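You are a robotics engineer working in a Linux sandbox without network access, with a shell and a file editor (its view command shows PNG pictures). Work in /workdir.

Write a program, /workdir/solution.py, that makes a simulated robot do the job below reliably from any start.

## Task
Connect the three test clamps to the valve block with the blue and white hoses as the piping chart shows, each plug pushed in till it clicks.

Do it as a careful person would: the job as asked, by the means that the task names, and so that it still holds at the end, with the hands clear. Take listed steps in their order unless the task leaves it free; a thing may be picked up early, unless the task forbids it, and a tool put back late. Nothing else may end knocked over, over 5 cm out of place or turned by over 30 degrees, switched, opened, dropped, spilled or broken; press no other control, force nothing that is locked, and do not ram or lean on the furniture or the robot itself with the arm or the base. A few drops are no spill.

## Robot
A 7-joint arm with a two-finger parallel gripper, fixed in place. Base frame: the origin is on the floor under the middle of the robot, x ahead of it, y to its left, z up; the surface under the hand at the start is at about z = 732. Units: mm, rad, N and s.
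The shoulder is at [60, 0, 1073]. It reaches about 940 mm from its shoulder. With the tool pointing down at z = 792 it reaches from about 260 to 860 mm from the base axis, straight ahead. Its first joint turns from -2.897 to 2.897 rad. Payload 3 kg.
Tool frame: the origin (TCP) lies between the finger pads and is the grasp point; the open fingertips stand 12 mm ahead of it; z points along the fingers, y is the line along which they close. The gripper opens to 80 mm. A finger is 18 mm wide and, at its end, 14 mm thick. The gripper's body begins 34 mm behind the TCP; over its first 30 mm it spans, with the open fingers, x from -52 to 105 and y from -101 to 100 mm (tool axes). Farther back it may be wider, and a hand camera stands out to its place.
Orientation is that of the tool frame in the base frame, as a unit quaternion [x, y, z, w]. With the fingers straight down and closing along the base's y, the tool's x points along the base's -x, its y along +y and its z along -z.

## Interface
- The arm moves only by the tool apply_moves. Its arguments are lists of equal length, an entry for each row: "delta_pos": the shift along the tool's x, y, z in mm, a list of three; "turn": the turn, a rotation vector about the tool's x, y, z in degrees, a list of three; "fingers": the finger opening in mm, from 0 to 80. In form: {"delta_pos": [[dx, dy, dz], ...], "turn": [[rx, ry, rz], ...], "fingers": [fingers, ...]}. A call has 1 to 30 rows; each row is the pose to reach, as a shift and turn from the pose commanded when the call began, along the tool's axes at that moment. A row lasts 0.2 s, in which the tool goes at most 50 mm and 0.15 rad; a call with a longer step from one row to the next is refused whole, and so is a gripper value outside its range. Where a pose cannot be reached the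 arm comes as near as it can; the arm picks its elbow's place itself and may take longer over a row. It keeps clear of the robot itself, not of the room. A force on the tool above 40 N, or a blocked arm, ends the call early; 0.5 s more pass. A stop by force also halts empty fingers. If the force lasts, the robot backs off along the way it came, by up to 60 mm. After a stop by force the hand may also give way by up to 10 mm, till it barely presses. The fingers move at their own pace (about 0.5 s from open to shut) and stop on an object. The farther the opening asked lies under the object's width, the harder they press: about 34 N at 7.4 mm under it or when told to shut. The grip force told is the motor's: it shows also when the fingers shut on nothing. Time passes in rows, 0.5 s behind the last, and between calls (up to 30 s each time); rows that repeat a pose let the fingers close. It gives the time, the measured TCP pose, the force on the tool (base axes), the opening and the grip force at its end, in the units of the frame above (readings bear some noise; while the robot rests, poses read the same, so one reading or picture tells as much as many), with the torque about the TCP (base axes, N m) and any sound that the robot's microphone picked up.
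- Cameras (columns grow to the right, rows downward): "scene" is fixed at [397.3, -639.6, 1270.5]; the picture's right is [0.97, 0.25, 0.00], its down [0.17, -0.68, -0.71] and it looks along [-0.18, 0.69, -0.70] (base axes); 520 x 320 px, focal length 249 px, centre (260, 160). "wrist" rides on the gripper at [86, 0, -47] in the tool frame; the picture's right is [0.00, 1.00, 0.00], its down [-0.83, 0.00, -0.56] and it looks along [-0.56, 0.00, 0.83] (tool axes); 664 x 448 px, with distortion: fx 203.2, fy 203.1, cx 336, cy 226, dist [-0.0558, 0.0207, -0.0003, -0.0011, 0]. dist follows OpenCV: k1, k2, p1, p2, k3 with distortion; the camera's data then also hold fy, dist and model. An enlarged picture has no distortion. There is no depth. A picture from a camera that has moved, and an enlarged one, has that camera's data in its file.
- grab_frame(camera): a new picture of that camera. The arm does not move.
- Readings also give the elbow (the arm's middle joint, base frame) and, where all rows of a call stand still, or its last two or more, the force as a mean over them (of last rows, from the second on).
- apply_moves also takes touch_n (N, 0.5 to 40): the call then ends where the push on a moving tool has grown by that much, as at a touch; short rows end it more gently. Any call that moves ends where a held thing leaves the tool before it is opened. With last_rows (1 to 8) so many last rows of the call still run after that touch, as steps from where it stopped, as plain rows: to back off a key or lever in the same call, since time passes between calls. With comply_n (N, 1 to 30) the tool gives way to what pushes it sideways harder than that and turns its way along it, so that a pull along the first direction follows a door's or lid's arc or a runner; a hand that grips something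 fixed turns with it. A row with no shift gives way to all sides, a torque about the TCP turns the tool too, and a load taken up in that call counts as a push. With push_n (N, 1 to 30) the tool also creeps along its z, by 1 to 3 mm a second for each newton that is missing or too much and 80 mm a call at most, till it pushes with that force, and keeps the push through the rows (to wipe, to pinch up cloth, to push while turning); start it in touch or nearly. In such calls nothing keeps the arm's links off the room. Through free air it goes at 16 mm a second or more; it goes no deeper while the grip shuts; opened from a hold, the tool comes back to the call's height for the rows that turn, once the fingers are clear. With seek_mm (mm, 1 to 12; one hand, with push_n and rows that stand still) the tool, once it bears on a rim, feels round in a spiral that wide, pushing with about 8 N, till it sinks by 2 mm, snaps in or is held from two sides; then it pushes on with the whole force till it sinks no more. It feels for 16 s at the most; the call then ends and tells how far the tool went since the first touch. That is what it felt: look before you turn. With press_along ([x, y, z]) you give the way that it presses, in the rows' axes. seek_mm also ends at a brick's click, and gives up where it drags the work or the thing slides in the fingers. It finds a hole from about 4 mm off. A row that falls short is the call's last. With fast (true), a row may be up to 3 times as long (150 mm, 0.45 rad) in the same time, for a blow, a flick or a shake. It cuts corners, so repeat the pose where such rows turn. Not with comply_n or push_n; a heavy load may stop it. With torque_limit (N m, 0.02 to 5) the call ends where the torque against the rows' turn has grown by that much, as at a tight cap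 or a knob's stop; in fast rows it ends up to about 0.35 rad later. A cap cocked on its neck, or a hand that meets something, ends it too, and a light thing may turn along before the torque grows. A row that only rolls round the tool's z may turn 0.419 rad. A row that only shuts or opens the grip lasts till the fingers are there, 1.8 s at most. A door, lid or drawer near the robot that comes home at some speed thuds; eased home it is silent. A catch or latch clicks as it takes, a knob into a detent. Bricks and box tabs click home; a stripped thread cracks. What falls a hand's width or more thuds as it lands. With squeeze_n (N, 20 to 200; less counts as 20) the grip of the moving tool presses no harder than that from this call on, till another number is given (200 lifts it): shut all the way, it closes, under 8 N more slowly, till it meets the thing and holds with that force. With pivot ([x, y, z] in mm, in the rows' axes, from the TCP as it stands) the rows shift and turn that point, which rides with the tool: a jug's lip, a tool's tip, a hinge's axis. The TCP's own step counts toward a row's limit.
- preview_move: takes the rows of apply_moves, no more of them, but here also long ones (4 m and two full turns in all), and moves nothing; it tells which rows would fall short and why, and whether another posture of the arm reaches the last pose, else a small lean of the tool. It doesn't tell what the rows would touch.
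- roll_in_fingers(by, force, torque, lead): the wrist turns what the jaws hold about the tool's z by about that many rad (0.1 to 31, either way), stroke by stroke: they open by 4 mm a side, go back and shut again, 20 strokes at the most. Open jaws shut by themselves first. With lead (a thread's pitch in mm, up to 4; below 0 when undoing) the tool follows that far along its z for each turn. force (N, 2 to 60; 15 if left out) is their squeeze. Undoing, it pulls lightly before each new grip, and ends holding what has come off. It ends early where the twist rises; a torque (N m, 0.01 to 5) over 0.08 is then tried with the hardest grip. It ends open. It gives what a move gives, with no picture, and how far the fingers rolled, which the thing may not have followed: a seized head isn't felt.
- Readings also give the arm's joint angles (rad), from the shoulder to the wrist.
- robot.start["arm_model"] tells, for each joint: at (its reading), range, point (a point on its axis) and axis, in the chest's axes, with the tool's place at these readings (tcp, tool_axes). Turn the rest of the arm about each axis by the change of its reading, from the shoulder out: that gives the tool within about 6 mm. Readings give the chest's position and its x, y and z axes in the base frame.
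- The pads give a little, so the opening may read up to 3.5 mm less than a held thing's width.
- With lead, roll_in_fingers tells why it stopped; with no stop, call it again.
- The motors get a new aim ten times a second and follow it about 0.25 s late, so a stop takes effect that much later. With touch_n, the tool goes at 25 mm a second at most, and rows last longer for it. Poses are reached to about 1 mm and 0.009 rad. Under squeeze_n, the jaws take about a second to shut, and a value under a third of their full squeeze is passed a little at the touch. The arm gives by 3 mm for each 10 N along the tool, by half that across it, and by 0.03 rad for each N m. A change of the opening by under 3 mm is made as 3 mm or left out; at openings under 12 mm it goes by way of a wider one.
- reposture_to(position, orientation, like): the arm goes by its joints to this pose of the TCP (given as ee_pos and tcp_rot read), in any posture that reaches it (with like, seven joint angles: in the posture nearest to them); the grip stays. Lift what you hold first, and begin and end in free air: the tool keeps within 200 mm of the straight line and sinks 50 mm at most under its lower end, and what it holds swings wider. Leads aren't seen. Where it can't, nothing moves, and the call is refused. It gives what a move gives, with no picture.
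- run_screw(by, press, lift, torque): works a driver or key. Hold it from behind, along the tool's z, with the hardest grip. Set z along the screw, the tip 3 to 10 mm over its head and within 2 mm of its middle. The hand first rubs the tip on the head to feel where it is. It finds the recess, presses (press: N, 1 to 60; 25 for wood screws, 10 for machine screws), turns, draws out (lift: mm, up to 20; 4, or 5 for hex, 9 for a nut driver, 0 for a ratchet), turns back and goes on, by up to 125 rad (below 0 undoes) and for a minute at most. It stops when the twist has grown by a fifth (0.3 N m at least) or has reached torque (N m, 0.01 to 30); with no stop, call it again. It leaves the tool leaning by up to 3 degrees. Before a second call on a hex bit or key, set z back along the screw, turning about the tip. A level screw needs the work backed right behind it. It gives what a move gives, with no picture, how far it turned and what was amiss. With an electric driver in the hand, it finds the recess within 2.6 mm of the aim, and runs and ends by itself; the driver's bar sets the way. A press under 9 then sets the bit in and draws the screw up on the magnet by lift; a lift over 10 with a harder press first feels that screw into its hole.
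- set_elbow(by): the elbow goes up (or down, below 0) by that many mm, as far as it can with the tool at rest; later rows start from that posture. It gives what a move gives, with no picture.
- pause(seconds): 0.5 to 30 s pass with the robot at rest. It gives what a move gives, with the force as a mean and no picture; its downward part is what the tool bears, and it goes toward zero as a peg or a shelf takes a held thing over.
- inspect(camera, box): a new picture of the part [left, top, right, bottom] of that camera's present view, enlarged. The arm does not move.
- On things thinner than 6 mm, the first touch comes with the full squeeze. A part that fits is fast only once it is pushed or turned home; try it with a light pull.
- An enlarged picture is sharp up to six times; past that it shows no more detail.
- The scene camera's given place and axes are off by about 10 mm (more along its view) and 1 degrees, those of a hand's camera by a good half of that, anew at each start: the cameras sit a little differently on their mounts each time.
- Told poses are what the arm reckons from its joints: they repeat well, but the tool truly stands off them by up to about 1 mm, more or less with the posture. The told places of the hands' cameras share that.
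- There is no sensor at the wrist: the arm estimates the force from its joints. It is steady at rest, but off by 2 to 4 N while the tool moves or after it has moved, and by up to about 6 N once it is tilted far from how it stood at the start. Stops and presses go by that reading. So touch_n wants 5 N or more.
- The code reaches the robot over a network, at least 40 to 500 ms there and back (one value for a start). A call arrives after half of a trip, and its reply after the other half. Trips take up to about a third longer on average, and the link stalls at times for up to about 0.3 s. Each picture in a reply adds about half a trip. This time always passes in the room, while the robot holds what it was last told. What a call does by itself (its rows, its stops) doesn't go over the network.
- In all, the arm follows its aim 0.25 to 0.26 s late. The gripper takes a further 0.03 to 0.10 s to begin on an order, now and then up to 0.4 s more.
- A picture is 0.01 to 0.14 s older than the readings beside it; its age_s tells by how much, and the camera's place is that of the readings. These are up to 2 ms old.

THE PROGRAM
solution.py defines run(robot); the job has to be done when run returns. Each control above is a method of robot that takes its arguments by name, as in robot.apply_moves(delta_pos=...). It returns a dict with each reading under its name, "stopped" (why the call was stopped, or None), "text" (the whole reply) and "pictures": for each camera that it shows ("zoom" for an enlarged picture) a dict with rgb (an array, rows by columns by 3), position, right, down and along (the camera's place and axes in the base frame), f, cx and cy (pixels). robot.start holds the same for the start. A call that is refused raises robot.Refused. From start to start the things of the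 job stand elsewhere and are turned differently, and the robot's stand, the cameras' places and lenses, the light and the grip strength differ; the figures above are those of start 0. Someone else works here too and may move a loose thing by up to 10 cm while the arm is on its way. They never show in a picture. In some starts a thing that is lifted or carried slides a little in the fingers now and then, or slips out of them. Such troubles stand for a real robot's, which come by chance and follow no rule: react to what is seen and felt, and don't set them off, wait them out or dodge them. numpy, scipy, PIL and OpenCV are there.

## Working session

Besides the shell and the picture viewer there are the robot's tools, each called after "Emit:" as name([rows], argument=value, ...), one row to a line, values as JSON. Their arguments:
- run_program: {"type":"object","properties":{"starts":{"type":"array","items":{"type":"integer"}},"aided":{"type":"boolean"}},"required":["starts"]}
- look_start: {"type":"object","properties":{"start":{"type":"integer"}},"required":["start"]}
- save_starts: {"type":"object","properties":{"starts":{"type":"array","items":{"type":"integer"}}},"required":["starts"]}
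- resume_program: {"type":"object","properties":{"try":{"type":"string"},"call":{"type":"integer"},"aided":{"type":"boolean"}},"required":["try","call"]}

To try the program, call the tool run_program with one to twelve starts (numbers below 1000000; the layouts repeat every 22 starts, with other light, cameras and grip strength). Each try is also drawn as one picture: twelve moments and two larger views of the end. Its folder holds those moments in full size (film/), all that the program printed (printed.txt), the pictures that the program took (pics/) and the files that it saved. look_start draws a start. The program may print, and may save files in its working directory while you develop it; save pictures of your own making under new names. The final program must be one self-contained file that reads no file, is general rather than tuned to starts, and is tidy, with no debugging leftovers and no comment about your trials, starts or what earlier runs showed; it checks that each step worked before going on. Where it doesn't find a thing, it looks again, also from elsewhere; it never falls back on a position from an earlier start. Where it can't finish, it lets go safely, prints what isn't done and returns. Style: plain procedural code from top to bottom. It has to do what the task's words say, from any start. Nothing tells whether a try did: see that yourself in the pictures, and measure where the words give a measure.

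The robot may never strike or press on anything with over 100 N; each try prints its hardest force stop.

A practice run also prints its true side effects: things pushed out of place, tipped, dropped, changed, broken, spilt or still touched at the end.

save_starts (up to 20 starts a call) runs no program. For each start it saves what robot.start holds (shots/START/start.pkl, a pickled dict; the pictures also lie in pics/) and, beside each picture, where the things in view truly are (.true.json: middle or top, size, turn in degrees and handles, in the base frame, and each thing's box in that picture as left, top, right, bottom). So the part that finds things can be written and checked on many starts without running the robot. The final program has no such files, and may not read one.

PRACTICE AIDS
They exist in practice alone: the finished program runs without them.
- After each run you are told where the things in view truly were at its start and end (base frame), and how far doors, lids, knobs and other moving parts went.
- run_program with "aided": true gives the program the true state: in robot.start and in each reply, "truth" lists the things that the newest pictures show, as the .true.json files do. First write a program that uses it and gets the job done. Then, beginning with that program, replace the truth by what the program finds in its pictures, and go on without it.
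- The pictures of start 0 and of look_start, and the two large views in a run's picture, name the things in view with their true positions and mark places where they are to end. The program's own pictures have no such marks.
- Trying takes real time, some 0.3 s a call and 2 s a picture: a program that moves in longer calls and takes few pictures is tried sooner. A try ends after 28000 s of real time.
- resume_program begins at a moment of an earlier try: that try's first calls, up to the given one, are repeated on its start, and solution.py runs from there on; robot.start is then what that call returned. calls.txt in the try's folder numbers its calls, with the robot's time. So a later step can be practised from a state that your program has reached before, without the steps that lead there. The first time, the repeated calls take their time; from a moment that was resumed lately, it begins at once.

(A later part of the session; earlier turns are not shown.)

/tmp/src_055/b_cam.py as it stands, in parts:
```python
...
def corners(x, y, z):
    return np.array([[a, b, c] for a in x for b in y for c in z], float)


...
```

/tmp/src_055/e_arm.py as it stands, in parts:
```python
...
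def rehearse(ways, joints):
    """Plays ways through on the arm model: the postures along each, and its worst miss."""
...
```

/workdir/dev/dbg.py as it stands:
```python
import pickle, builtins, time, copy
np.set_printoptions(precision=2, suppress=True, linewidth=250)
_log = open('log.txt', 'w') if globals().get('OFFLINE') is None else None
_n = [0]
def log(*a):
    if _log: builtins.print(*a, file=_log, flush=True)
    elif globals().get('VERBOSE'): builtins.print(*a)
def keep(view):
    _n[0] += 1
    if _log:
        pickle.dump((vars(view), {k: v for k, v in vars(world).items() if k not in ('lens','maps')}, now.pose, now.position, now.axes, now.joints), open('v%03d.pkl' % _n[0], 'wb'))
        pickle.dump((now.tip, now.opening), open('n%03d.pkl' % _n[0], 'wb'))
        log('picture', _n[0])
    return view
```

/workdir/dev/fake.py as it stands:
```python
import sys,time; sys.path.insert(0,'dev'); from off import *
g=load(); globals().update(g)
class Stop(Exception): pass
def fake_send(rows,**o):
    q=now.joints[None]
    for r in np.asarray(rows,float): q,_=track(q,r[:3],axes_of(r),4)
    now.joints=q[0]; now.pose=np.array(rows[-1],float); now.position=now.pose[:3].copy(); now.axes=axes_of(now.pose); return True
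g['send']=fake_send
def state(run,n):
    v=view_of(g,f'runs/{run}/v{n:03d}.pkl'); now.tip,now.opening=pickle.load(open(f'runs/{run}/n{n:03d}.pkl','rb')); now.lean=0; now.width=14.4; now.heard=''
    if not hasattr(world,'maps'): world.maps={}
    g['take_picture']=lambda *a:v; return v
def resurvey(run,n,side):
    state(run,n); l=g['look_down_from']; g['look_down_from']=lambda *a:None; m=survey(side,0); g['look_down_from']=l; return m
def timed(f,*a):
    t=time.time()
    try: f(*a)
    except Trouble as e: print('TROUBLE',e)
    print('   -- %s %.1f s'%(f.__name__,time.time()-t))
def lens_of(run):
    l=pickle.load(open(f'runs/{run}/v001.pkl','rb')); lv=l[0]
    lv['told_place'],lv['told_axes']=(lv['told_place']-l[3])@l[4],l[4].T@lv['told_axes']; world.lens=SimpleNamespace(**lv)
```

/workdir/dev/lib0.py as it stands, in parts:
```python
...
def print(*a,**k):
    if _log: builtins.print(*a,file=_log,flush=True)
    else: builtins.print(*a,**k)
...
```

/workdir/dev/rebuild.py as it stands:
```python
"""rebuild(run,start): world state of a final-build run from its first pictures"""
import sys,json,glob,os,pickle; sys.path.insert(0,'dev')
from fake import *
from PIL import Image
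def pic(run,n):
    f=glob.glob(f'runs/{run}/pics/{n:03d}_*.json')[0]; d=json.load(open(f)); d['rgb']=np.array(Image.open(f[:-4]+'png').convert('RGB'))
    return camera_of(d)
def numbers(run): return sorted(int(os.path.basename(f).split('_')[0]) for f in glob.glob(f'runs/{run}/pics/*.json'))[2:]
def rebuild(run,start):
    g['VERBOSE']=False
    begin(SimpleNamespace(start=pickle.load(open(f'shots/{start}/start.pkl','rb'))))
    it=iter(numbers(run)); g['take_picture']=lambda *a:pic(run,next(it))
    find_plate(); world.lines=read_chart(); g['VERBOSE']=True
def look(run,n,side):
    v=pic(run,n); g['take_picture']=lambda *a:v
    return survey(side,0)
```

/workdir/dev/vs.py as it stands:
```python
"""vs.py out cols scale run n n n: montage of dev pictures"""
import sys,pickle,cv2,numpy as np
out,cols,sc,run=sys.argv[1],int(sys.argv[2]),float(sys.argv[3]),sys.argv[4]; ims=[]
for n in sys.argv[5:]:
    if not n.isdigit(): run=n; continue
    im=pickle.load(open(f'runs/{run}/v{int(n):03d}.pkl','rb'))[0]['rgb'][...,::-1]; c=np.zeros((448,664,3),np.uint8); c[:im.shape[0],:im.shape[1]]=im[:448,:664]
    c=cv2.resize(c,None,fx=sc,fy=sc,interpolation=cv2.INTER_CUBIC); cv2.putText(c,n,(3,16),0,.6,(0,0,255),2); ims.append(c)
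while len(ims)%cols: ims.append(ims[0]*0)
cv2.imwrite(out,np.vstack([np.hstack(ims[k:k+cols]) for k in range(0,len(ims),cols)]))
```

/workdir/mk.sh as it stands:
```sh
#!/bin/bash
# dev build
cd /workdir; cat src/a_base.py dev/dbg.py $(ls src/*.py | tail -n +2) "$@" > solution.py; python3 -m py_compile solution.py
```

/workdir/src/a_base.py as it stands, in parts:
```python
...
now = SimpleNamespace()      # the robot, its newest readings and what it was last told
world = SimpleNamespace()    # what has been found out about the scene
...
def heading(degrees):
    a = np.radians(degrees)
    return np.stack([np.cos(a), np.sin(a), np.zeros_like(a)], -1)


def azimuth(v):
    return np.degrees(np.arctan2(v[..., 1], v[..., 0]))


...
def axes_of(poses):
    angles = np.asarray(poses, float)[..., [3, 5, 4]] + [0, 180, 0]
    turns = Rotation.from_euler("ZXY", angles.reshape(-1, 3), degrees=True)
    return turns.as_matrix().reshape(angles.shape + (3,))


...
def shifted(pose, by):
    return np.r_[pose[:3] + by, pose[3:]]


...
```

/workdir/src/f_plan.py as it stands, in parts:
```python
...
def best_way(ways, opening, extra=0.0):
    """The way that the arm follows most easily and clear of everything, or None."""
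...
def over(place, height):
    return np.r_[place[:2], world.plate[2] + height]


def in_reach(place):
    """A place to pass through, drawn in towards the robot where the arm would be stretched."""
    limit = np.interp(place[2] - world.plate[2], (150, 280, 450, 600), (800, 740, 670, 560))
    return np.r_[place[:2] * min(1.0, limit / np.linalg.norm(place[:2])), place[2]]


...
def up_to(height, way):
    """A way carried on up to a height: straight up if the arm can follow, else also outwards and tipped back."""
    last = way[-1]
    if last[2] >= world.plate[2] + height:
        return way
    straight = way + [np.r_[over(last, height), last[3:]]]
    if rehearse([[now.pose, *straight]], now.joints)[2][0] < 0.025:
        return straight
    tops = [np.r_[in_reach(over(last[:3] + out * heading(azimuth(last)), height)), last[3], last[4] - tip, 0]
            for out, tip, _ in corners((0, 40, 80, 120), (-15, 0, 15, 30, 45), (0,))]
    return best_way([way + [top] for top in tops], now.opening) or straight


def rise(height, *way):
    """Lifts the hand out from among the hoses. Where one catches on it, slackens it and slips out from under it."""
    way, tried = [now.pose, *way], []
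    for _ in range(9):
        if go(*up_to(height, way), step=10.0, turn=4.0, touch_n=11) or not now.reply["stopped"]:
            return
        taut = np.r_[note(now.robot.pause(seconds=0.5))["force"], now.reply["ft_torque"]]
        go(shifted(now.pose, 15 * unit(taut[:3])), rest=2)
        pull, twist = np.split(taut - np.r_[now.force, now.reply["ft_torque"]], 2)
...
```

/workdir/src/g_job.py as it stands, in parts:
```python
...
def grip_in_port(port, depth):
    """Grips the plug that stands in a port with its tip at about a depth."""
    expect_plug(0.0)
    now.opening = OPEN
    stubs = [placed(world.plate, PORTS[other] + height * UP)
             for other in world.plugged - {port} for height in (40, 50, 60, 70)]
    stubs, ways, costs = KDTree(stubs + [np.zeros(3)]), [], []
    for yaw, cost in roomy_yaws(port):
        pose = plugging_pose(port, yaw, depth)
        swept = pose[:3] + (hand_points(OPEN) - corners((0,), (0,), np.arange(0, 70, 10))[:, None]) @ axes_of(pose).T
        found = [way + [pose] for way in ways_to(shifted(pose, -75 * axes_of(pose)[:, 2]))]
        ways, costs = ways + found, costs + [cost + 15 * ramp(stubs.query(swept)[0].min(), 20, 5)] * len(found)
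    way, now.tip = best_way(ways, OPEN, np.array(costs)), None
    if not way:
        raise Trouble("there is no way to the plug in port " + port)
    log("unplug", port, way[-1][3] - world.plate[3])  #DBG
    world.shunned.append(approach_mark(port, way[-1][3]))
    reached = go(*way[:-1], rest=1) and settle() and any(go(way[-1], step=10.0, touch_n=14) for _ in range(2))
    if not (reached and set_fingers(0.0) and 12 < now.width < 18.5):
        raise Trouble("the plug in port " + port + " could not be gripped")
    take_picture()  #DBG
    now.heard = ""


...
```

```bash
cd /workdir && cat > dev/t57.py <<'EOF'
from fake import *
g['VERBOSE']=True
L=open('runs/055_start1105/log.txt').read().split('\n')
print('\n'.join(l[:200] for l in L[690:700]))
n=max(int(l.split()[1]) for l in L[:697] if l.startswith('picture')); state('055_start1105',n)
import re
m=re.match(r'send (\d+) t (\S+) to \[([^\]]*)\] err \[([^\]]*)\] F \[([^\]]*)\] w (\S+) q \[([^\]]*)\](.*)',L[696])
now.pose=np.array(m[3].split(),float); now.joints=np.array(m[7].split(),float); now.axes=axes_of(now.pose); now.position=now.pose[:3]; now.opening=29.
world.plugged.add('X IN')
t=time.time(); print(np.array(up_to(265.,[now.pose,shifted(now.pose,-75*now.axes[:,2])])),time.time()-t)
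EOF
cd dev && sed -i 's/^from fake/import sys; sys.path.insert(0,"dev")\nfrom fake/' t57.py && cd .. && python3 dev/t57.py; cat dev/resume2.py; tail -30 runs/055_start1105/log.txt | cut -c1-150
```

```text
send 2 t 765.0 to [ 335.64  190.    804.63 -114.65  -39.86    0.  ] err [-0.34 -2.7   7.27] F [-1.2 -4.6 20.5] w 14.5 q [ 0.7   0.07 -0.17  2.87  2.33  0.56 -2.9 ]  
heard snap
send 4 t 766.5 to [ 333.73  185.84  803.43 -114.65  -46.5     0.  ] err [ 0.37 -0.54  3.57] F [ 5.2  3.5 12.1] w 14.5 q [ 0.67  0.09 -0.2   2.9   2.35  0.69 -2.98]  snap
depth 17.1 [ 3.  5. 13.] at rock -2.6352110243460465 snap
send 1 t 767.2 to [ 333.73  185.84  801.81 -114.65  -46.5     0.  ] err [ 0.57 -0.74  4.89] F [-0.1 -4.9 18.6] w 14.5 q [ 0.67  0.09 -0.2   2.9   2.35  0.68 -2.97]  
send 1 t 768.0 to [ 334.3   185.1   806.7  -114.65  -46.5     0.  ] err [-0.1  0.   0. ] F [0.6 1.5 0.7] w 14.5 q [ 0.67  0.09 -0.2   2.9   2.35  0.69 -2.98]  
send 3 t 769.4 to [ 334.3   185.1   806.7  -114.65  -46.5     0.  ] err [0.5 1.8 1.1] F [2.18 3.13 1.  ] w 28.6 q [ 0.66  0.09 -0.2   2.9   2.34  0.7  -2.97]  
send 22 t 772.6 to [ 311.83  135.93  986.02 -114.65  -46.5     0.  ] err [   4.57    9.57 -138.32] F [ 3.2  0.6 -4.1] w 28.6 q [ 1.03 -0.23 -0.72  3.03  2.13  0.53 -2.92]  
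===== X IN 2B white X IN
no way miss 2.4708298313126575 []
no way miss 0.11476241319379388 []
[[ 334.3   185.1   806.7  -114.65  -46.5     0.  ]
 [ 311.61  135.65  858.33 -114.65  -46.5     0.  ]
 [ 311.61  135.65  986.02 -114.65  -46.5     0.  ]] 0.02598094940185547
"""resume2.py run start 'code': solution.py that takes up a final-build run with all ports plugged"""
import sys,base64,subprocess; sys.path.insert(0,'dev')
from rebuild import *
run,start,code=sys.argv[1],int(sys.argv[2]),sys.argv[3]
rebuild(run,start); look(run,numbers(run)[6],1)
w={k:v for k,v in vars(world).items() if k not in ('maps','lens')}; lv=dict(vars(world.lens)); shape=lv.pop('rgb').shape
blob=base64.b64encode(pickle.dumps((w,lv,shape))).decode()
open('/tmp/tail.py','w').write(f'''
_run=run
def run(robot):
    import base64
    w,lv,shape=pickle.loads(base64.b64decode("{blob}"))
    vars(world).update(w); world.lens=SimpleNamespace(rgb=np.zeros(shape),**lv); world.maps={{}}; world.plugged=set(PORTS)
    now.robot,now.opening,now.heard,now.tip=robot,OPEN,"",None
    now.lean=0.; now.popped=False; note(robot.pause(seconds=0.5)); now.pose=pose_of(now.position,now.axes)
'''+''.join('    '+l+'\n' for l in code.split('\n')))
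subprocess.run(['./mk.sh','/tmp/tail.py'])
noses {'1A': 0.0, '1B': 0.4, '2A': 0.0}
picture 98
noses {'X OUT': 0.0, 'X IN': 0.0, 'Y OUT': 0.0}
send 13 t 1144.7 to [ 477.54  372.94  986.02 -223.65  -18.      0.  ] err [-0.44  0.46 -0.02] F [ 1.1 -1.8 -0.4] w 29.3 q [ 0.84  0.14 -0.04  2.14 -0.
way 0 of 24 cost 2.1 step 0.18 margin 0.26 ends [ 0.49 -0.05 -0.79  1.93 -0.15  1.62 -0.28]
send 23 t 1150.0 to [ 498.63 -170.23 1125.43 -179.65   22.      0.  ] err [ 2.17 -0.37 -2.93] F [ 1.23 -0.03 -1.31] w 29.3 q [ 0.51 -0.04 -0.82  1.93 
elbow 1152.1 [-0.2  -0.04 -0.12  1.93 -0.12  1.61 -0.31] [-0.03 -0.17  0.17] None
way 7 of 12 cost 8.4 step 0.38 margin 0.12 ends [ 0.15 -0.19 -0.78  2.92  0.6   0.25 -1.65]
send 20 t 1156.7 to [ 353.88 -200.55  867.9  -154.65  -18.      0.  ] err [ 0.02 -0.75  0.1 ] F [ 1.68 -1.06 -0.85] w 29.3 q [ 0.05 -0.17 -0.67  2.91 
picture 99
noses {'2B': 0.0, '3A': 0.0, '3B': 0.0}
picture 100
noses {'Y IN': 0.0, 'Z OUT': 0.0, 'Z IN': 0.0}
way 0 of 12 cost 1.9 step 0.06 margin 0.12 ends [ 0.23  0.13 -0.63  2.56  0.85  0.5  -1.92]
send 12 t 1159.9 to [ 480.75 -173.68  867.9  -135.65  -18.      0.  ] err [-0.15 -1.42  0.3 ] F [ 1.88 -0.75 -1.12] w 29.3 q [ 0.21  0.13 -0.6   2.56 
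picture 101
noses {'2B': 0.0, '3A': 0.0, '3B': 0.0}
picture 102
noses {'Y IN': 0.0, 'Z OUT': 0.0, 'Z IN': 0.0}
send 13 t 1165.6 to [ 480.75 -173.68  986.02 -135.65  -18.      0.  ] err [-0.65 -0.62 -0.12] F [ 2.2 -1.6 -2.4] w 29.3 q [ 0.18 -0.24 -0.64  2.57  0.
way 0 of 24 cost 1.8 step 0.20 margin 0.41 ends [ 0.26 -0.06  0.11  2.16  0.14  1.4   0.32]
send 17 t 1169.7 to [ 466.43  189.58 1045.43 -179.65   22.      0.  ] err [ 0.47 -0.48 -2.53] F [ 2.75 -0.28 -2.06] w 29.3 q [ 0.26 -0.05  0.12  2.16 
picture 103
way 0 of 12 cost 0.2 step 0.04 margin 0.67 ends [ 0.18 -0.25  0.04  2.37  0.09  1.4   0.18]
send 11 t 1172.7 to [ 426.98   99.34 1045.43 -179.65   22.      0.  ] err [ 0.32 -0.04 -1.63] F [ 1.44 -1.64 -1.83] w 29.3 q [ 0.18 -0.24  0.04  2.37 
picture 104
way 0 of 12 cost 0.2 step 0.03 margin 0.67 ends [ 0.09 -0.16 -0.07  2.27 -0.    1.41  0.02]
send 11 t 1175.6 to [ 467.53    9.59 1045.43 -179.65   22.      0.  ] err [ 0.07  0.11 -0.93] F [ 0.84 -0.68 -1.04] w 29.3 q [ 0.09 -0.15 -0.06  2.27 
picture 105
check []
```

```bash
cd /workdir && cat >> dev/t57.py <<'EOF'
print(world.arm.low,world.arm.high)
p=now.pose
for back in (75,50,35,20):
    last=shifted(p,-back*now.axes[:,2]); print(back,rehearse([[p,last]],now.joints)[2],rehearse([[p,last]],now.joints)[1][0,-1])
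    C=corners((0,40,80,120),(-30,-15,0,15,30,45),(-30,0,30))
    tops=[np.r_[in_reach(over(last[:3]+out*heading(azimuth(last)),265)),last[3]+turn,last[4]-tip,0] for out,tip,turn in C]
    miss=rehearse([[p,last,t] for t in tops],now.joints)[2]; print(C[miss<0.025].astype(int).tolist())
EOF
python3 dev/t57.py | tail -9
```

```text
[-2.86 -1.73 -2.86  0.1  -2.86 -0.58 -3.65] [2.86 1.73 2.86 3.04 2.86 3.12 2.08]
75 [0.11] [ 0.59 -0.28 -0.28  3.04  2.04  0.56 -2.79]
[]
50 [0.] [ 0.61 -0.14 -0.25  3.02  2.17  0.62 -2.88]
[[0, -15, -30], [40, -30, 30], [40, -15, -30], [40, -15, 30], [40, 0, -30], [40, 0, 30], [40, 15, 30], [40, 30, 30], [80, -30, 30], [80, -15, 0], [80, -15, 30], [80, 0, -30], [80, 0, 0], [80, 0, 30], [80, 15, 0], [80, 15, 30], [80, 30, 0], [80, 30, 30], [80, 45, 30], [120, -30, 0], [120, -30, 30], [120, -15, 0], [120, -15, 30], [120, 0, -30], [120, 0, 0], [120, 0, 30], [120, 15, 0], [120, 15, 30], [120, 30, 0], [120, 30, 30], [120, 45, 0], [120, 45, 30]]
35 [0.] [ 0.63 -0.06 -0.23  2.99  2.23  0.66 -2.92]
[[0, -15, -30], [0, 0, -30], [40, -30, 30], [40, -15, -30], [40, -15, 30], [40, 0, -30], [40, 0, 30], [40, 15, 30], [40, 30, 30], [40, 45, 30], [80, -30, 30], [80, -15, 0], [80, -15, 30], [80, 0, -30], [80, 0, 0], [80, 0, 30], [80, 15, 0], [80, 15, 30], [80, 30, 0], [80, 30, 30], [80, 45, 0], [80, 45, 30], [120, -30, 0], [120, -30, 30], [120, -15, 0], [120, -15, 30], [120, 0, -30], [120, 0, 0], [120, 0, 30], [120, 15, 0], [120, 15, 30], [120, 30, 0], [120, 30, 30], [120, 45, 0], [120, 45, 30]]
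20 [0.] [ 0.64  0.01 -0.22  2.95  2.28  0.68 -2.95]
[[0, -15, -30], [0, 0, -30], [0, 15, 30], [0, 30, 30], [0, 45, 30], [40, -30, 30], [40, -15, -30], [40, -15, 0], [40, -15, 30], [40, 0, -30], [40, 0, 0], [40, 0, 30], [40, 15, 0], [40, 15, 30], [40, 30, 30], [40, 45, 30], [80, -30, 0], [80, -30, 30], [80, -15, -30], [80, -15, 0], [80, -15, 30], [80, 0, -30], [80, 0, 0], [80, 0, 30], [80, 15, 0], [80, 15, 30], [80, 30, 0], [80, 30, 30], [80, 45, 0], [80, 45, 30], [120, -30, 0], [120, -30, 30], [120, -15, 0], [120, -15, 30], [120, 0, -30], [120, 0, 0], [120, 0, 30], [120, 15, 0], [120, 15, 30], [120, 30, 0], [120, 30, 30], [120, 45, 0], [120, 45, 30]]
```

```bash
cd /workdir && python3 - <<'EOF'
F='src/f_plan.py'; s=open(F).read()
i=s.index('    tops = [np.r_[in_reach(over(last[:3] + out'); j=s.index('def rise(height')
s=s[:i]+'''    ways = []
    for short, out, tip in corners((0, 0.4), (0, 40, 80, 120), (-15, 0, 15, 30, 45)):
        bend = shifted(last, short * (now.pose - last)[:3])
        top = in_reach(over(bend[:3] + out * heading(azimuth(bend)), height))
        ways.append(way[:-1] + [bend, np.r_[top, last[3], last[4] - tip, 0]])
    return best_way(ways, now.opening) or straight


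'''+s[j:]
open(F,'w').write(s)
EOF
./mk.sh; python3 dev/t57.py | sed -n 10,16p; python3 dev/resume.py 055_start1105 105 'world.plugged=set(PORTS); world.lines=world.lines
refit("1B",0.4,False)
print(raised_plugs()); check_ports()'
```

```text
no way miss 2.4708298313126575 []
way 36 of 40 cost 6.2 step 0.18 margin 0.02 ends [ 0.7  -0.36 -0.21  2.8   1.53  0.39 -2.04]
[[ 334.3   185.1   806.7  -114.65  -46.5     0.  ]
 [ 320.69  155.43  837.68 -114.65  -46.5     0.  ]
 [ 428.67  207.77  986.02 -114.65  -46.5     0.  ]] 0.03668355941772461
[-2.86 -1.73 -2.86  0.1  -2.86 -0.58 -3.65] [2.86 1.73 2.86 3.04 2.86 3.12 2.08]
75 [0.11] [ 0.59 -0.28 -0.28  3.04  2.04  0.56 -2.79]
465 1175.7 s inspect
```

Emit:
resume_program(try="055_start1105", call=465)

```text
start 1105: the program ran to its end; ended at 1250 s after 31 calls; force stops 1, the hardest at 48 N; side effects: none; picture: runs/056_start1105/film.png
truly, at the start (base frame, mm): blue test hose middle [523.0, 298.0, 724.0]; blue hose plug middle [577.0, 259.0, 728.0], turned -161.0 degrees; blue hose plug middle [587.0, 218.0, 728.0], turned -168.0 degrees; blue test hose middle [362.0, 516.0, 724.0]; blue test hose middle [344.0, -205.0, 724.0]; blue hose plug middle [457.0, -208.0, 728.0], turned 168.0 degrees; blue hose plug middle [449.0, -249.0, 728.0], turned 168.0 degrees; white test hose middle [471.0, 469.0, 724.0]; white hose plug middle [587.0, 451.0, 728.0], turned 142.0 degrees; white hose plug middle [561.0, 418.0, 728.0], turned 141.0 degrees; white test hose middle [474.0, -103.0, 724.0]; white hose plug middle [583.0, -76.0, 728.0], turned 152.0 degrees; white hose plug middle [562.0, -112.0, 728.0], turned 148.0 degrees; white test hose middle [326.0, -391.0, 724.0]; white hose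 plug middle [424.0, -334.0, 728.0], turned -160.0 degrees; white hose plug middle [438.0, -374.0, 728.0], turned -160.0 degrees
truly, at the end (base frame, mm): blue test hose middle [439.0, 234.0, 803.0]; blue hose plug middle [338.0, 242.0, 794.0], turned -70.0 degrees; blue hose plug middle [472.0, 123.0, 783.0], turned -54.0 degrees; blue test hose middle [363.0, 218.0, 810.0]; blue hose plug middle [472.0, 224.0, 783.0], turned -34.0 degrees; blue hose plug middle [338.0, 123.0, 794.0], turned -100.0 degrees; blue test hose middle [400.0, 73.0, 868.0]; blue hose plug middle [472.0, 24.0, 783.0], turned -75.0 degrees; blue hose plug middle [338.0, 6.0, 794.0], turned -124.0 degrees; white test hose middle [422.0, 101.0, 866.0]; white hose plug middle [472.0, 176.0, 785.0], turned -58.0 degrees; white hose plug middle [338.0, 76.0, 795.0], turned 99.0 degrees; white test hose middle [408.0, 10.0, 855.0]; white hose plug middle [338.0, -42.0, 794.0], turned 80.0 degrees; white hose plug middle [472.0, -24.0, 783.0], turned -105.0 degrees; white test hose middle [429.0, 165.0, 866.0]
1B to Y IN: the plug in port 1B could not be gripped; trying again
{'1B': np.float64(1.2000000000000002)}
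```

```bash
cd /workdir && cut -c1-260 runs/056_start1105/log.txt | head -40; python3 dev/vs.py v/a.png 3 1.0 056_start1105 1 3 ; ls runs/056_start1105/
```

```text
yaws [[315.0, 4.4, 7.1], [345.0, 3.5, 9.0], [330.0, 3.5, 10.0], [300.0, 3.5, 10.4], [240.0, 3.5, 13.7], [255.0, 3.5, 18.2], [225.0, 4.4, 22.2]]
way 0 of 168 cost 25.0 step 0.23 margin 0.52 ends [ 0.34  0.48 -0.16  2.21  0.77  1.1  -2.76]
unplug 1B 315.0
send 28 t 1183.4 to [513.92 133.74 856.27 -44.65 -43.     0.  ] err [ 0.18 -1.54 -2.37] F [ 2.43 -2.06 -1.96] w 29.3 q [ 0.25  0.42 -0.16  2.12  0.65  1.24 -2.69]  
send 2 t 1184.4 to [513.92 133.74 856.27 -44.65 -43.     0.  ] err [-0.12  0.16  0.13] F [ 1.4 -1.5 -3. ] w 29.3 q [ 0.25  0.41 -0.16  2.13  0.65  1.24 -2.7 ]  
send 8 t 1187.6 to [477.53 169.68 801.42 -44.65 -43.     0.  ] err [ 13.17 -10.88  20.18] F [ 4.4 -1.2  1.6] w 29.3 q [ 0.31  0.45 -0.15  2.18  0.71  1.15 -2.72] stopped in row 7: the force on the tool changed by as much as was asked; the commanded pose now li
send 3 t 1189.5 to [477.53 169.68 801.42 -44.65 -43.     0.  ] err [ 6.07 -4.88  7.18] F [ 5.  -2.9  4.5] w 29.3 q [ 0.31  0.47 -0.14  2.19  0.72  1.12 -2.74] stopped in row 3: the force on the tool changed by as much as was asked; the commanded pose now lies 
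TROUBLE the plug in port 1B could not be gripped
send 3 t 1191.8 to [483.6  164.8  808.6  -43.85 -42.59  -0.35] err [-0.4 -0.2  0.6] F [ 5.77 -3.35  4.19] w 29.3 q [ 0.31  0.47 -0.13  2.2   0.73  1.11 -2.75]  
send 20 t 1200.0 to [495.71 152.91 986.02 -43.85 -42.59  -0.35] err [-3.21 -2.01 -2.22] F [ 2.7 -0.5 -3.1] w 29.3 q [ 0.27  0.12 -0.16  2.18  0.59  1.41 -2.53]  
resync 3.1 1.2
way 8 of 24 cost 3.2 step 0.21 margin 0.75 ends [0.45 0.25 0.2  1.58 0.18 1.63 0.63]
send 29 t 1206.4 to [ 495.63  370.07 1125.41 -179.65   22.      0.  ] err [ 2.07 -0.57 -0.01] F [ 0.73 -0.75 -1.12] w 29.3 q [0.44 0.26 0.2  1.57 0.18 1.64 0.62]  
way 7 of 12 cost 8.9 step 0.23 margin 0.10 ends [ 0.84  0.2   0.14  2.42 -0.66  0.57  1.97]
send 20 t 1211.0 to [ 350.66  398.47  868.07 -204.65  -18.      0.  ] err [-0.76  0.33  1.33] F [ 1.59 -2.11  0.97] w 29.3 q [ 0.83  0.2   0.15  2.42 -0.64  0.58  1.96]  
picture 1
noses {'1A': 0.0, '1B': 1.2, '2A': 0.0}
picture 2
noses {'X OUT': 0.0, 'X IN': 0.0, 'Y OUT': 0.0}
way 0 of 12 cost 7.6 step 0.05 margin 0.10 ends [ 0.73  0.36  0.05  2.17 -0.54  0.68  1.98]
send 12 t 1214.3 to [ 477.93  372.99  868.07 -223.65  -18.      0.  ] err [-0.33 -0.29  0.53] F [ 0.56 -2.8   0.23] w 29.3 q [ 0.78  0.35  0.    2.17 -0.51  0.68  1.96]  
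picture 3
noses {'1A': 0.0, '1B': 0.8, '2A': 0.0}
picture 4
noses {'X OUT': 0.0, 'X IN': 0.0, 'Y OUT': 0.0}
send 13 t 1220.0 to [ 477.93  372.99  986.02 -223.65  -18.      0.  ] err [ 0.07 -0.59 -0.22] F [ 0.6 -3.  -1.5] w 29.3 q [ 0.77  0.14  0.04  2.13 -0.4   0.91  1.82]  
way 8 of 24 cost 2.1 step 0.15 margin 0.25 ends [ 0.42 -0.05 -0.72  1.93 -0.14  1.62 -0.28]
send 23 t 1225.2 to [ 498.93 -169.92 1125.41 -179.65   22.      0.  ] err [ 0.27  0.02 -0.51] F [ 1.67 -0.57 -0.87] w 29.3 q [ 0.39 -0.04 -0.69  1.92 -0.14  1.62 -0.29]  
elbow 1227.2 [-0.27 -0.03 -0.05  1.92 -0.12  1.62 -0.3 ] [ 0.17 -0.28 -0.41] None
way 4 of 12 cost 8.0 step 0.30 margin 0.12 ends [ 0.09 -0.18 -0.71  2.91  0.65  0.26 -1.68]
send 18 t 1231.4 to [ 353.98 -200.17  868.07 -154.65  -18.      0.  ] err [ 1.02 -0.03  0.03] F [ 1.82  1.55 -1.5 ] w 29.3 q [ 0.06 -0.17 -0.67  2.91  0.69  0.27 -1.72]  
picture 5
noses {'2B': 0.0, '3A': 0.0, '3B': 0.0}
picture 6
noses {'Y IN': 0.0, 'Z OUT': 0.0, 'Z IN': 0.0}
way 0 of 12 cost 1.9 step 0.06 margin 0.13 ends [ 0.22  0.13 -0.62  2.56  0.85  0.49 -1.92]
send 12 t 1234.6 to [ 480.71 -173.29  868.07 -135.65  -18.      0.  ] err [0.69 0.59 0.13] F [-0.01 -3.1  -1.41] w 29.3 q [ 0.21  0.13 -0.6   2.56  0.85  0.49 -1.92]  
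picture 7
noses {'2B': 0.0, '3A': 0.0, '3B': 0.0}
picture 8
calls.txt
film
film.png
log.txt
n001.pkl
n002.pkl
n003.pkl
n004.pkl
n005.pkl
n006.pkl
n007.pkl
n008.pkl
n009.pkl
n010.pkl
n011.pkl
pics
printed.txt
solution.py
v001.pkl
v002.pkl
v003.pkl
v004.pkl
v005.pkl
v006.pkl
v007.pkl
v008.pkl
v009.pkl
v010.pkl
v011.pkl
```

View /workdir/runs/056_start1105/film.png

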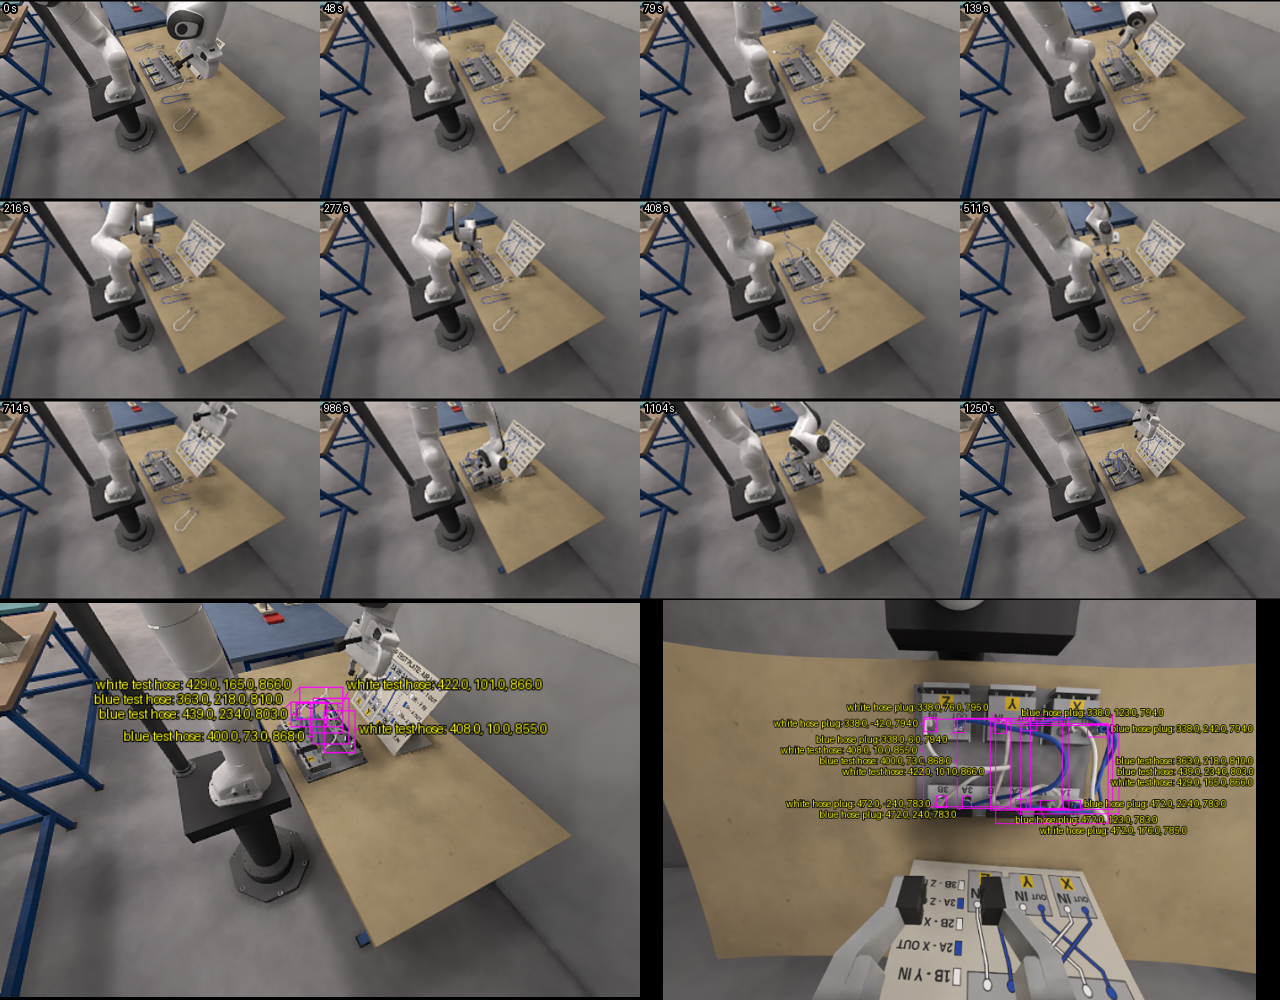

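```bash
cd /workdir && grep -h "stopped" runs/056_start1105/log.txt | sed 's/.*stopped/stopped/' ; grep -h "stopped" runs/055*/log.txt | sed 's/.*stopped/stopped/' | sed -E 's/-?[0-9]+(\.[0-9]+)?/N/g' | sort | uniq -c | sort -rn | head -20; grep -h "passed its limit" runs/055*/log.txt | cut -c1-420 | head -8
```

```text
stopped in row 7: the force on the tool changed by as much as was asked; the commanded pose now lies on the row's line, as far along as the tool got 
stopped in row 3: the force on the tool changed by as much as was asked; the commanded pose now lies on the row's line, as far along as the tool got 
    248 stopped in row N: the force on the tool changed by as much as was asked; the commanded pose now lies on the row's line, as far along as the tool got 
     58 stopped in row N: it sank and bears again, or is held from two sides; the commanded pose is now the measured one
      3 stopped in row N: the held thing left the tool; the commanded pose is now the measured one 
      3 stopped in row N: it sank and bears again, or is held from two sides; the commanded pose is now the measured
      2 stopped in row N: the force on the tool passed its limit at N N (the readings are from after the stop); the commanded pose is now the measured one pop, thud
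      2 stopped in row N: it sank and bears again, or is held from two sides; the commanded pose is now the measured o
      2 stopped in row N: it sank and bears again, or is held from two sides; the commanded pose is now the measured 
      2 stopped in row N: it sank and bears again, or is held from two sides; the commanded pose is now
      1 stopped in row N: the force on the tool passed its limit at N N (the readings are from after the stop); the commanded pose is now the measured one 
      1 stopped in row N: it sank and bears again, or is held from two sides; the commanded pose is now the measured on
      1 stopped in row N: it sank and bears again, or is held from two sides; the commanded pose is now the m
      1 stopped in row N: it sank and bears again, or is held from two sides; the commanded pose is now t
send 14 t 575.5 to [323.33 370.34 824.1  335.27 -48.16   0.  ] err [ 35.07 -14.44   9.4 ] F [ 2.9 -1.4  0.3] w 13.8 q [ 0.92  0.44 -0.28  2.2   0.88  1.21 -2.72] stopped in row 13: the force on the tool passed its limit at 50 N (the readings are from after the stop); the commanded pose is now the measured one 
send 17 t 789.1 to [ 273.07  613.79 1140.15 -134.73    9.33    0.  ] err [ -36.77  -34.49 -279.35] F [-2.3 -1.6  0.5] w 54.3 q [ 0.83  0.49  0.43  2.08 -0.22  0.54 -0.52] stopped in row 4: the force on the tool passed its limit at 59 N (the readings are from after the stop); the commanded pose is now the measured one pop, thud
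elbow 775.2 [ 1.   -0.1  -0.62  2.7   1.74  0.81 -2.02] [ -66.53 -117.86 -187.83] the force on the tool passed its limit at 48 N (the readings are from after the stop); the commanded pose is now the measured one
send 30 t 455.2 to [ 155.43  640.35 1132.35 -134.73   15.81    0.  ] err [ -27.73 -112.75 -103.65] F [ 0.5  0.7 -1.9] w 29.4 q [ 0.62  0.12  0.51  2.26  1.26  1.27 -2.31] stopped in row 8: the force on the tool passed its limit at 41 N (the readings are from after the stop); the commanded pose is now the measured one pop, thud
```

```bash
cd /workdir && sed -i 's/touch_n=14) for _ in range(2))/touch_n=14) for _ in range(3))/' src/g_job.py && python3 dev/resume.py 055_start1105 105 'world.plugged=set(PORTS); world.lines=world.lines
refit("1B",0.4,False)
print(raised_plugs()); check_ports()'
```

```text
465 1175.7 s inspect
```

Emit:
resume_program(try="055_start1105", call=465)

```text
start 1105: the program ran to its end; ended at 1265 s after 43 calls; force stops 0; side effects: none; picture: runs/057_start1105/film.png
truly, at the start (base frame, mm): blue test hose middle [523.0, 298.0, 724.0]; blue hose plug middle [577.0, 259.0, 728.0], turned -161.0 degrees; blue hose plug middle [587.0, 218.0, 728.0], turned -168.0 degrees; blue test hose middle [362.0, 516.0, 724.0]; blue test hose middle [344.0, -205.0, 724.0]; blue hose plug middle [457.0, -208.0, 728.0], turned 168.0 degrees; blue hose plug middle [449.0, -249.0, 728.0], turned 168.0 degrees; white test hose middle [471.0, 469.0, 724.0]; white hose plug middle [587.0, 451.0, 728.0], turned 142.0 degrees; white hose plug middle [561.0, 418.0, 728.0], turned 141.0 degrees; white test hose middle [474.0, -103.0, 724.0]; white hose plug middle [583.0, -76.0, 728.0], turned 152.0 degrees; white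 hose plug middle [562.0, -112.0, 728.0], turned 148.0 degrees; white test hose middle [326.0, -391.0, 724.0]; white hose plug middle [424.0, -334.0, 728.0], turned -160.0 degrees; white hose plug middle [438.0, -374.0, 728.0], turned -160.0 degrees
truly, at the end (base frame, mm): blue test hose middle [439.0, 230.0, 800.0]; blue hose plug middle [338.0, 242.0, 794.0], turned -70.0 degrees; blue hose plug middle [472.0, 123.0, 783.0], turned -57.0 degrees; blue test hose middle [363.0, 218.0, 809.0]; blue hose plug middle [472.0, 224.0, 783.0], turned -34.0 degrees; blue hose plug middle [338.0, 123.0, 794.0], turned -100.0 degrees; blue test hose middle [400.0, 79.0, 860.0]; blue hose plug middle [472.0, 24.0, 783.0], turned -75.0 degrees; blue hose plug middle [338.0, 6.0, 794.0], turned -124.0 degrees; white test hose middle [425.0, 96.0, 853.0]; white hose plug middle [472.0, 176.0, 783.0], turned -61.0 degrees; white hose plug middle [338.0, 76.0, 795.0], turned 99.0 degrees; white test hose middle [408.0, 12.0, 852.0]; white hose plug middle [338.0, -42.0, 794.0], turned 80.0 degrees; white hose plug middle [472.0, -24.0, 783.0], turned -105.0 degrees; white test hose middle [432.0, 172.0, 850.0]
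{}
```

```bash
cd /workdir && cut -c1-200 runs/057_start1105/log.txt | head -24; grep -n "snap\|depth" runs/055_start1105/log.txt | sed -n 8,22p | cut -c1-140
```

```text
yaws [[315.0, 4.4, 7.1], [345.0, 3.5, 9.0], [330.0, 3.5, 10.0], [300.0, 3.5, 10.4], [240.0, 3.5, 13.7], [255.0, 3.5, 18.2], [225.0, 4.4, 22.2]]
way 0 of 168 cost 25.0 step 0.23 margin 0.52 ends [ 0.34  0.48 -0.16  2.21  0.77  1.1  -2.76]
unplug 1B 315.0
send 28 t 1183.3 to [513.92 133.74 856.27 -44.65 -43.     0.  ] err [ 0.78 -1.34 -1.97] F [ 1.98 -1.55 -2.79] w 29.3 q [ 0.25  0.42 -0.16  2.12  0.65  1.24 -2.7 ]  
send 2 t 1184.3 to [513.92 133.74 856.27 -44.65 -43.     0.  ] err [0.08 0.16 0.03] F [ 1.8 -1.8 -3.8] w 29.3 q [ 0.25  0.41 -0.16  2.12  0.65  1.24 -2.69]  
send 8 t 1187.2 to [477.53 169.68 801.42 -44.65 -43.     0.  ] err [ 17.67 -14.98  26.38] F [ 4.1 -3.7  6.4] w 29.3 q [ 0.31  0.45 -0.16  2.17  0.69  1.17 -2.71] stopped in row 6: the force on the too
send 4 t 1189.2 to [477.53 169.68 801.42 -44.65 -43.     0.  ] err [ 4.17 -4.18  4.38] F [11.4 -8.6 12.6] w 29.0 q [ 0.31  0.47 -0.13  2.2   0.74  1.11 -2.75]  
send 3 t 1190.7 to [477.53 169.68 801.42 -44.65 -43.     0.  ] err [ 3.97 -2.98  3.08] F [10.22 -5.45 10.71] w 14.1 q [ 0.31  0.47 -0.13  2.21  0.75  1.09 -2.76]  
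picture 1
send 4 t 1192.2 to [481.5  166.7  797.02 -44.65 -43.     0.  ] err [ 0.9  -1.    5.08] F [ 3.84 -2.68 19.74] w 14.1 q [ 0.3   0.48 -0.13  2.2   0.75  1.1  -2.76]  
depth 10.4 [-6.  3.  9.] rock 0 torque 0.1926008705729791
send 3 t 1193.4 to [479.68 167.49 794.02 -44.65 -43.     0.  ] err [ 2.82 -1.79  7.78] F [ 3.94 -5.72 26.99] w 14.1 q [ 0.3   0.48 -0.13  2.2   0.76  1.1  -2.76]  
depth 10.7 [-6. -0. 16.] rock 0 torque 0.22825809386370288
send 3 t 1194.6 to [477.88 167.41 791.02 -44.65 -43.     0.  ] err [ 4.42 -1.91 10.38] F [ 6.86 -5.   32.08] w 14.1 q [ 0.3   0.48 -0.13  2.2   0.76  1.1  -2.77]  
send 2 t 1195.5 to [475.96 169.32 791.5  -44.65 -39.     0.  ] err [ 6.14 -3.52  9.2 ] F [12.5 -7.7 27.5] w 14.1 q [ 0.33  0.45 -0.13  2.24  0.75  1.02 -2.75]  
send 4 t 1196.9 to [477.88 167.41 791.02 -44.65 -43.     0.  ] err [ 4.72 -1.91  8.78] F [ 8.53 -2.07 27.48] w 14.1 q [ 0.3   0.48 -0.13  2.21  0.75  1.08 -2.76]  
send 3 t 1198.0 to [477.88 167.41 791.02 -44.65 -43.     0.  ] err [ 4.72 -1.91  8.78] F [ 8.91 -2.02 26.19] w 14.1 q [ 0.3   0.48 -0.13  2.21  0.76  1.08 -2.76]  
depth 12.8 [-1.  3. 15.] rock 4 torque -0.144988775938537
send 3 t 1199.2 to [477.51 168.39 788.02 -44.65 -43.     0.  ] err [ 5.29 -2.69 11.68] F [ 7.02 -4.91 34.86] w 14.1 q [ 0.3   0.48 -0.12  2.2   0.75  1.08 -2.76]  
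send 2 t 1200.2 to [475.58 170.3  788.5  -44.65 -39.     0.  ] err [ 6.62 -4.5  10.5 ] F [12.6 -8.1 30. ] w 14.1 q [ 0.33  0.46 -0.13  2.24  0.75  1.01 -2.75]  
send 4 t 1201.6 to [477.51 168.39 788.02 -44.65 -43.     0.  ] err [ 5.89 -2.59 10.48] F [ 9.   -5.64 31.26] w 14.1 q [ 0.3   0.48 -0.12  2.2   0.75  1.08 -2.75]  
send 3 t 1202.7 to [477.51 168.39 788.02 -44.65 -43.     0.  ] err [ 5.89 -2.59 10.48] F [ 9.24 -4.75 31.16] w 14.1 q [ 0.3   0.49 -0.12  2.2   0.75  1.08 -2.75]  
depth 14.1 [-1.  1. 20.] rock 4 torque -0.17249454677739257
send 1 t 1203.5 to [483.4  165.8  798.5  -44.65 -43.     0.  ] err [ 0.4 -0.1  0.2] F [ 6.  -0.6  4.8] w 14.1 q [ 0.3   0.49 -0.12  2.2   0.75  1.08 -2.75]  
125:depth 9.8 moved [-1.78  0.8 ]
127:depth 10.7 [-1. -0. 19.] rock 0 torque 0.2970096510657818
129:depth 12.9 [-1. -1. 22.] rock 0 torque 0.2956909933533115
131:heard snap
132:send 2 t 127.4 to [343.81 118.03 806.73 -39.65 -41.3    0.  ] err [ 1.29 -0.43  2.27] F [ 5.6 -2.8  7.2] w 14.5 q [ 1.06  0.33 -0.86  2.
133:depth 16.9 [ 5. -1.  9.] at rock 4 snap
179:depth 3.2
181:depth 10.4 [-0. -2. 18.] rock 0 torque 0.3248002268106953
182:heard snap
183:send 3 t 174.4 to [477.11 167.76 794.88 -59.65 -43.     0.  ] err [ 0.09 -0.26  3.62] F [ 2.72 -0.34  8.97] w 14.3 q [ 0.19  0.43 -0.01 
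184:depth 14.7 [ 1.  0. 12.] at rock 0 snap
304:depth 0.9
306:depth 9.6 moved [0.49 0.55]
308:depth 10.6 [-1.  1. 20.] rock 0 torque 0.21018917157443795
310:depth 13.2 [ 0.  1. 19.] rock 0 torque 0.47209896167589566
```

```bash
cd /workdir && ./mk.sh && tail -3 solution.py
```

```text
    go(np.r_[over(now.pose, 300.0), now.pose[3:]], step=10.0, touch_n=15)
    left = ", ".join(f"{valve} to {clamp}" for valve, clamp, _ in lines_left())
    print("Not connected: " + left if left else "All plugs clicked in, but the last look at the ports is missing.")
```

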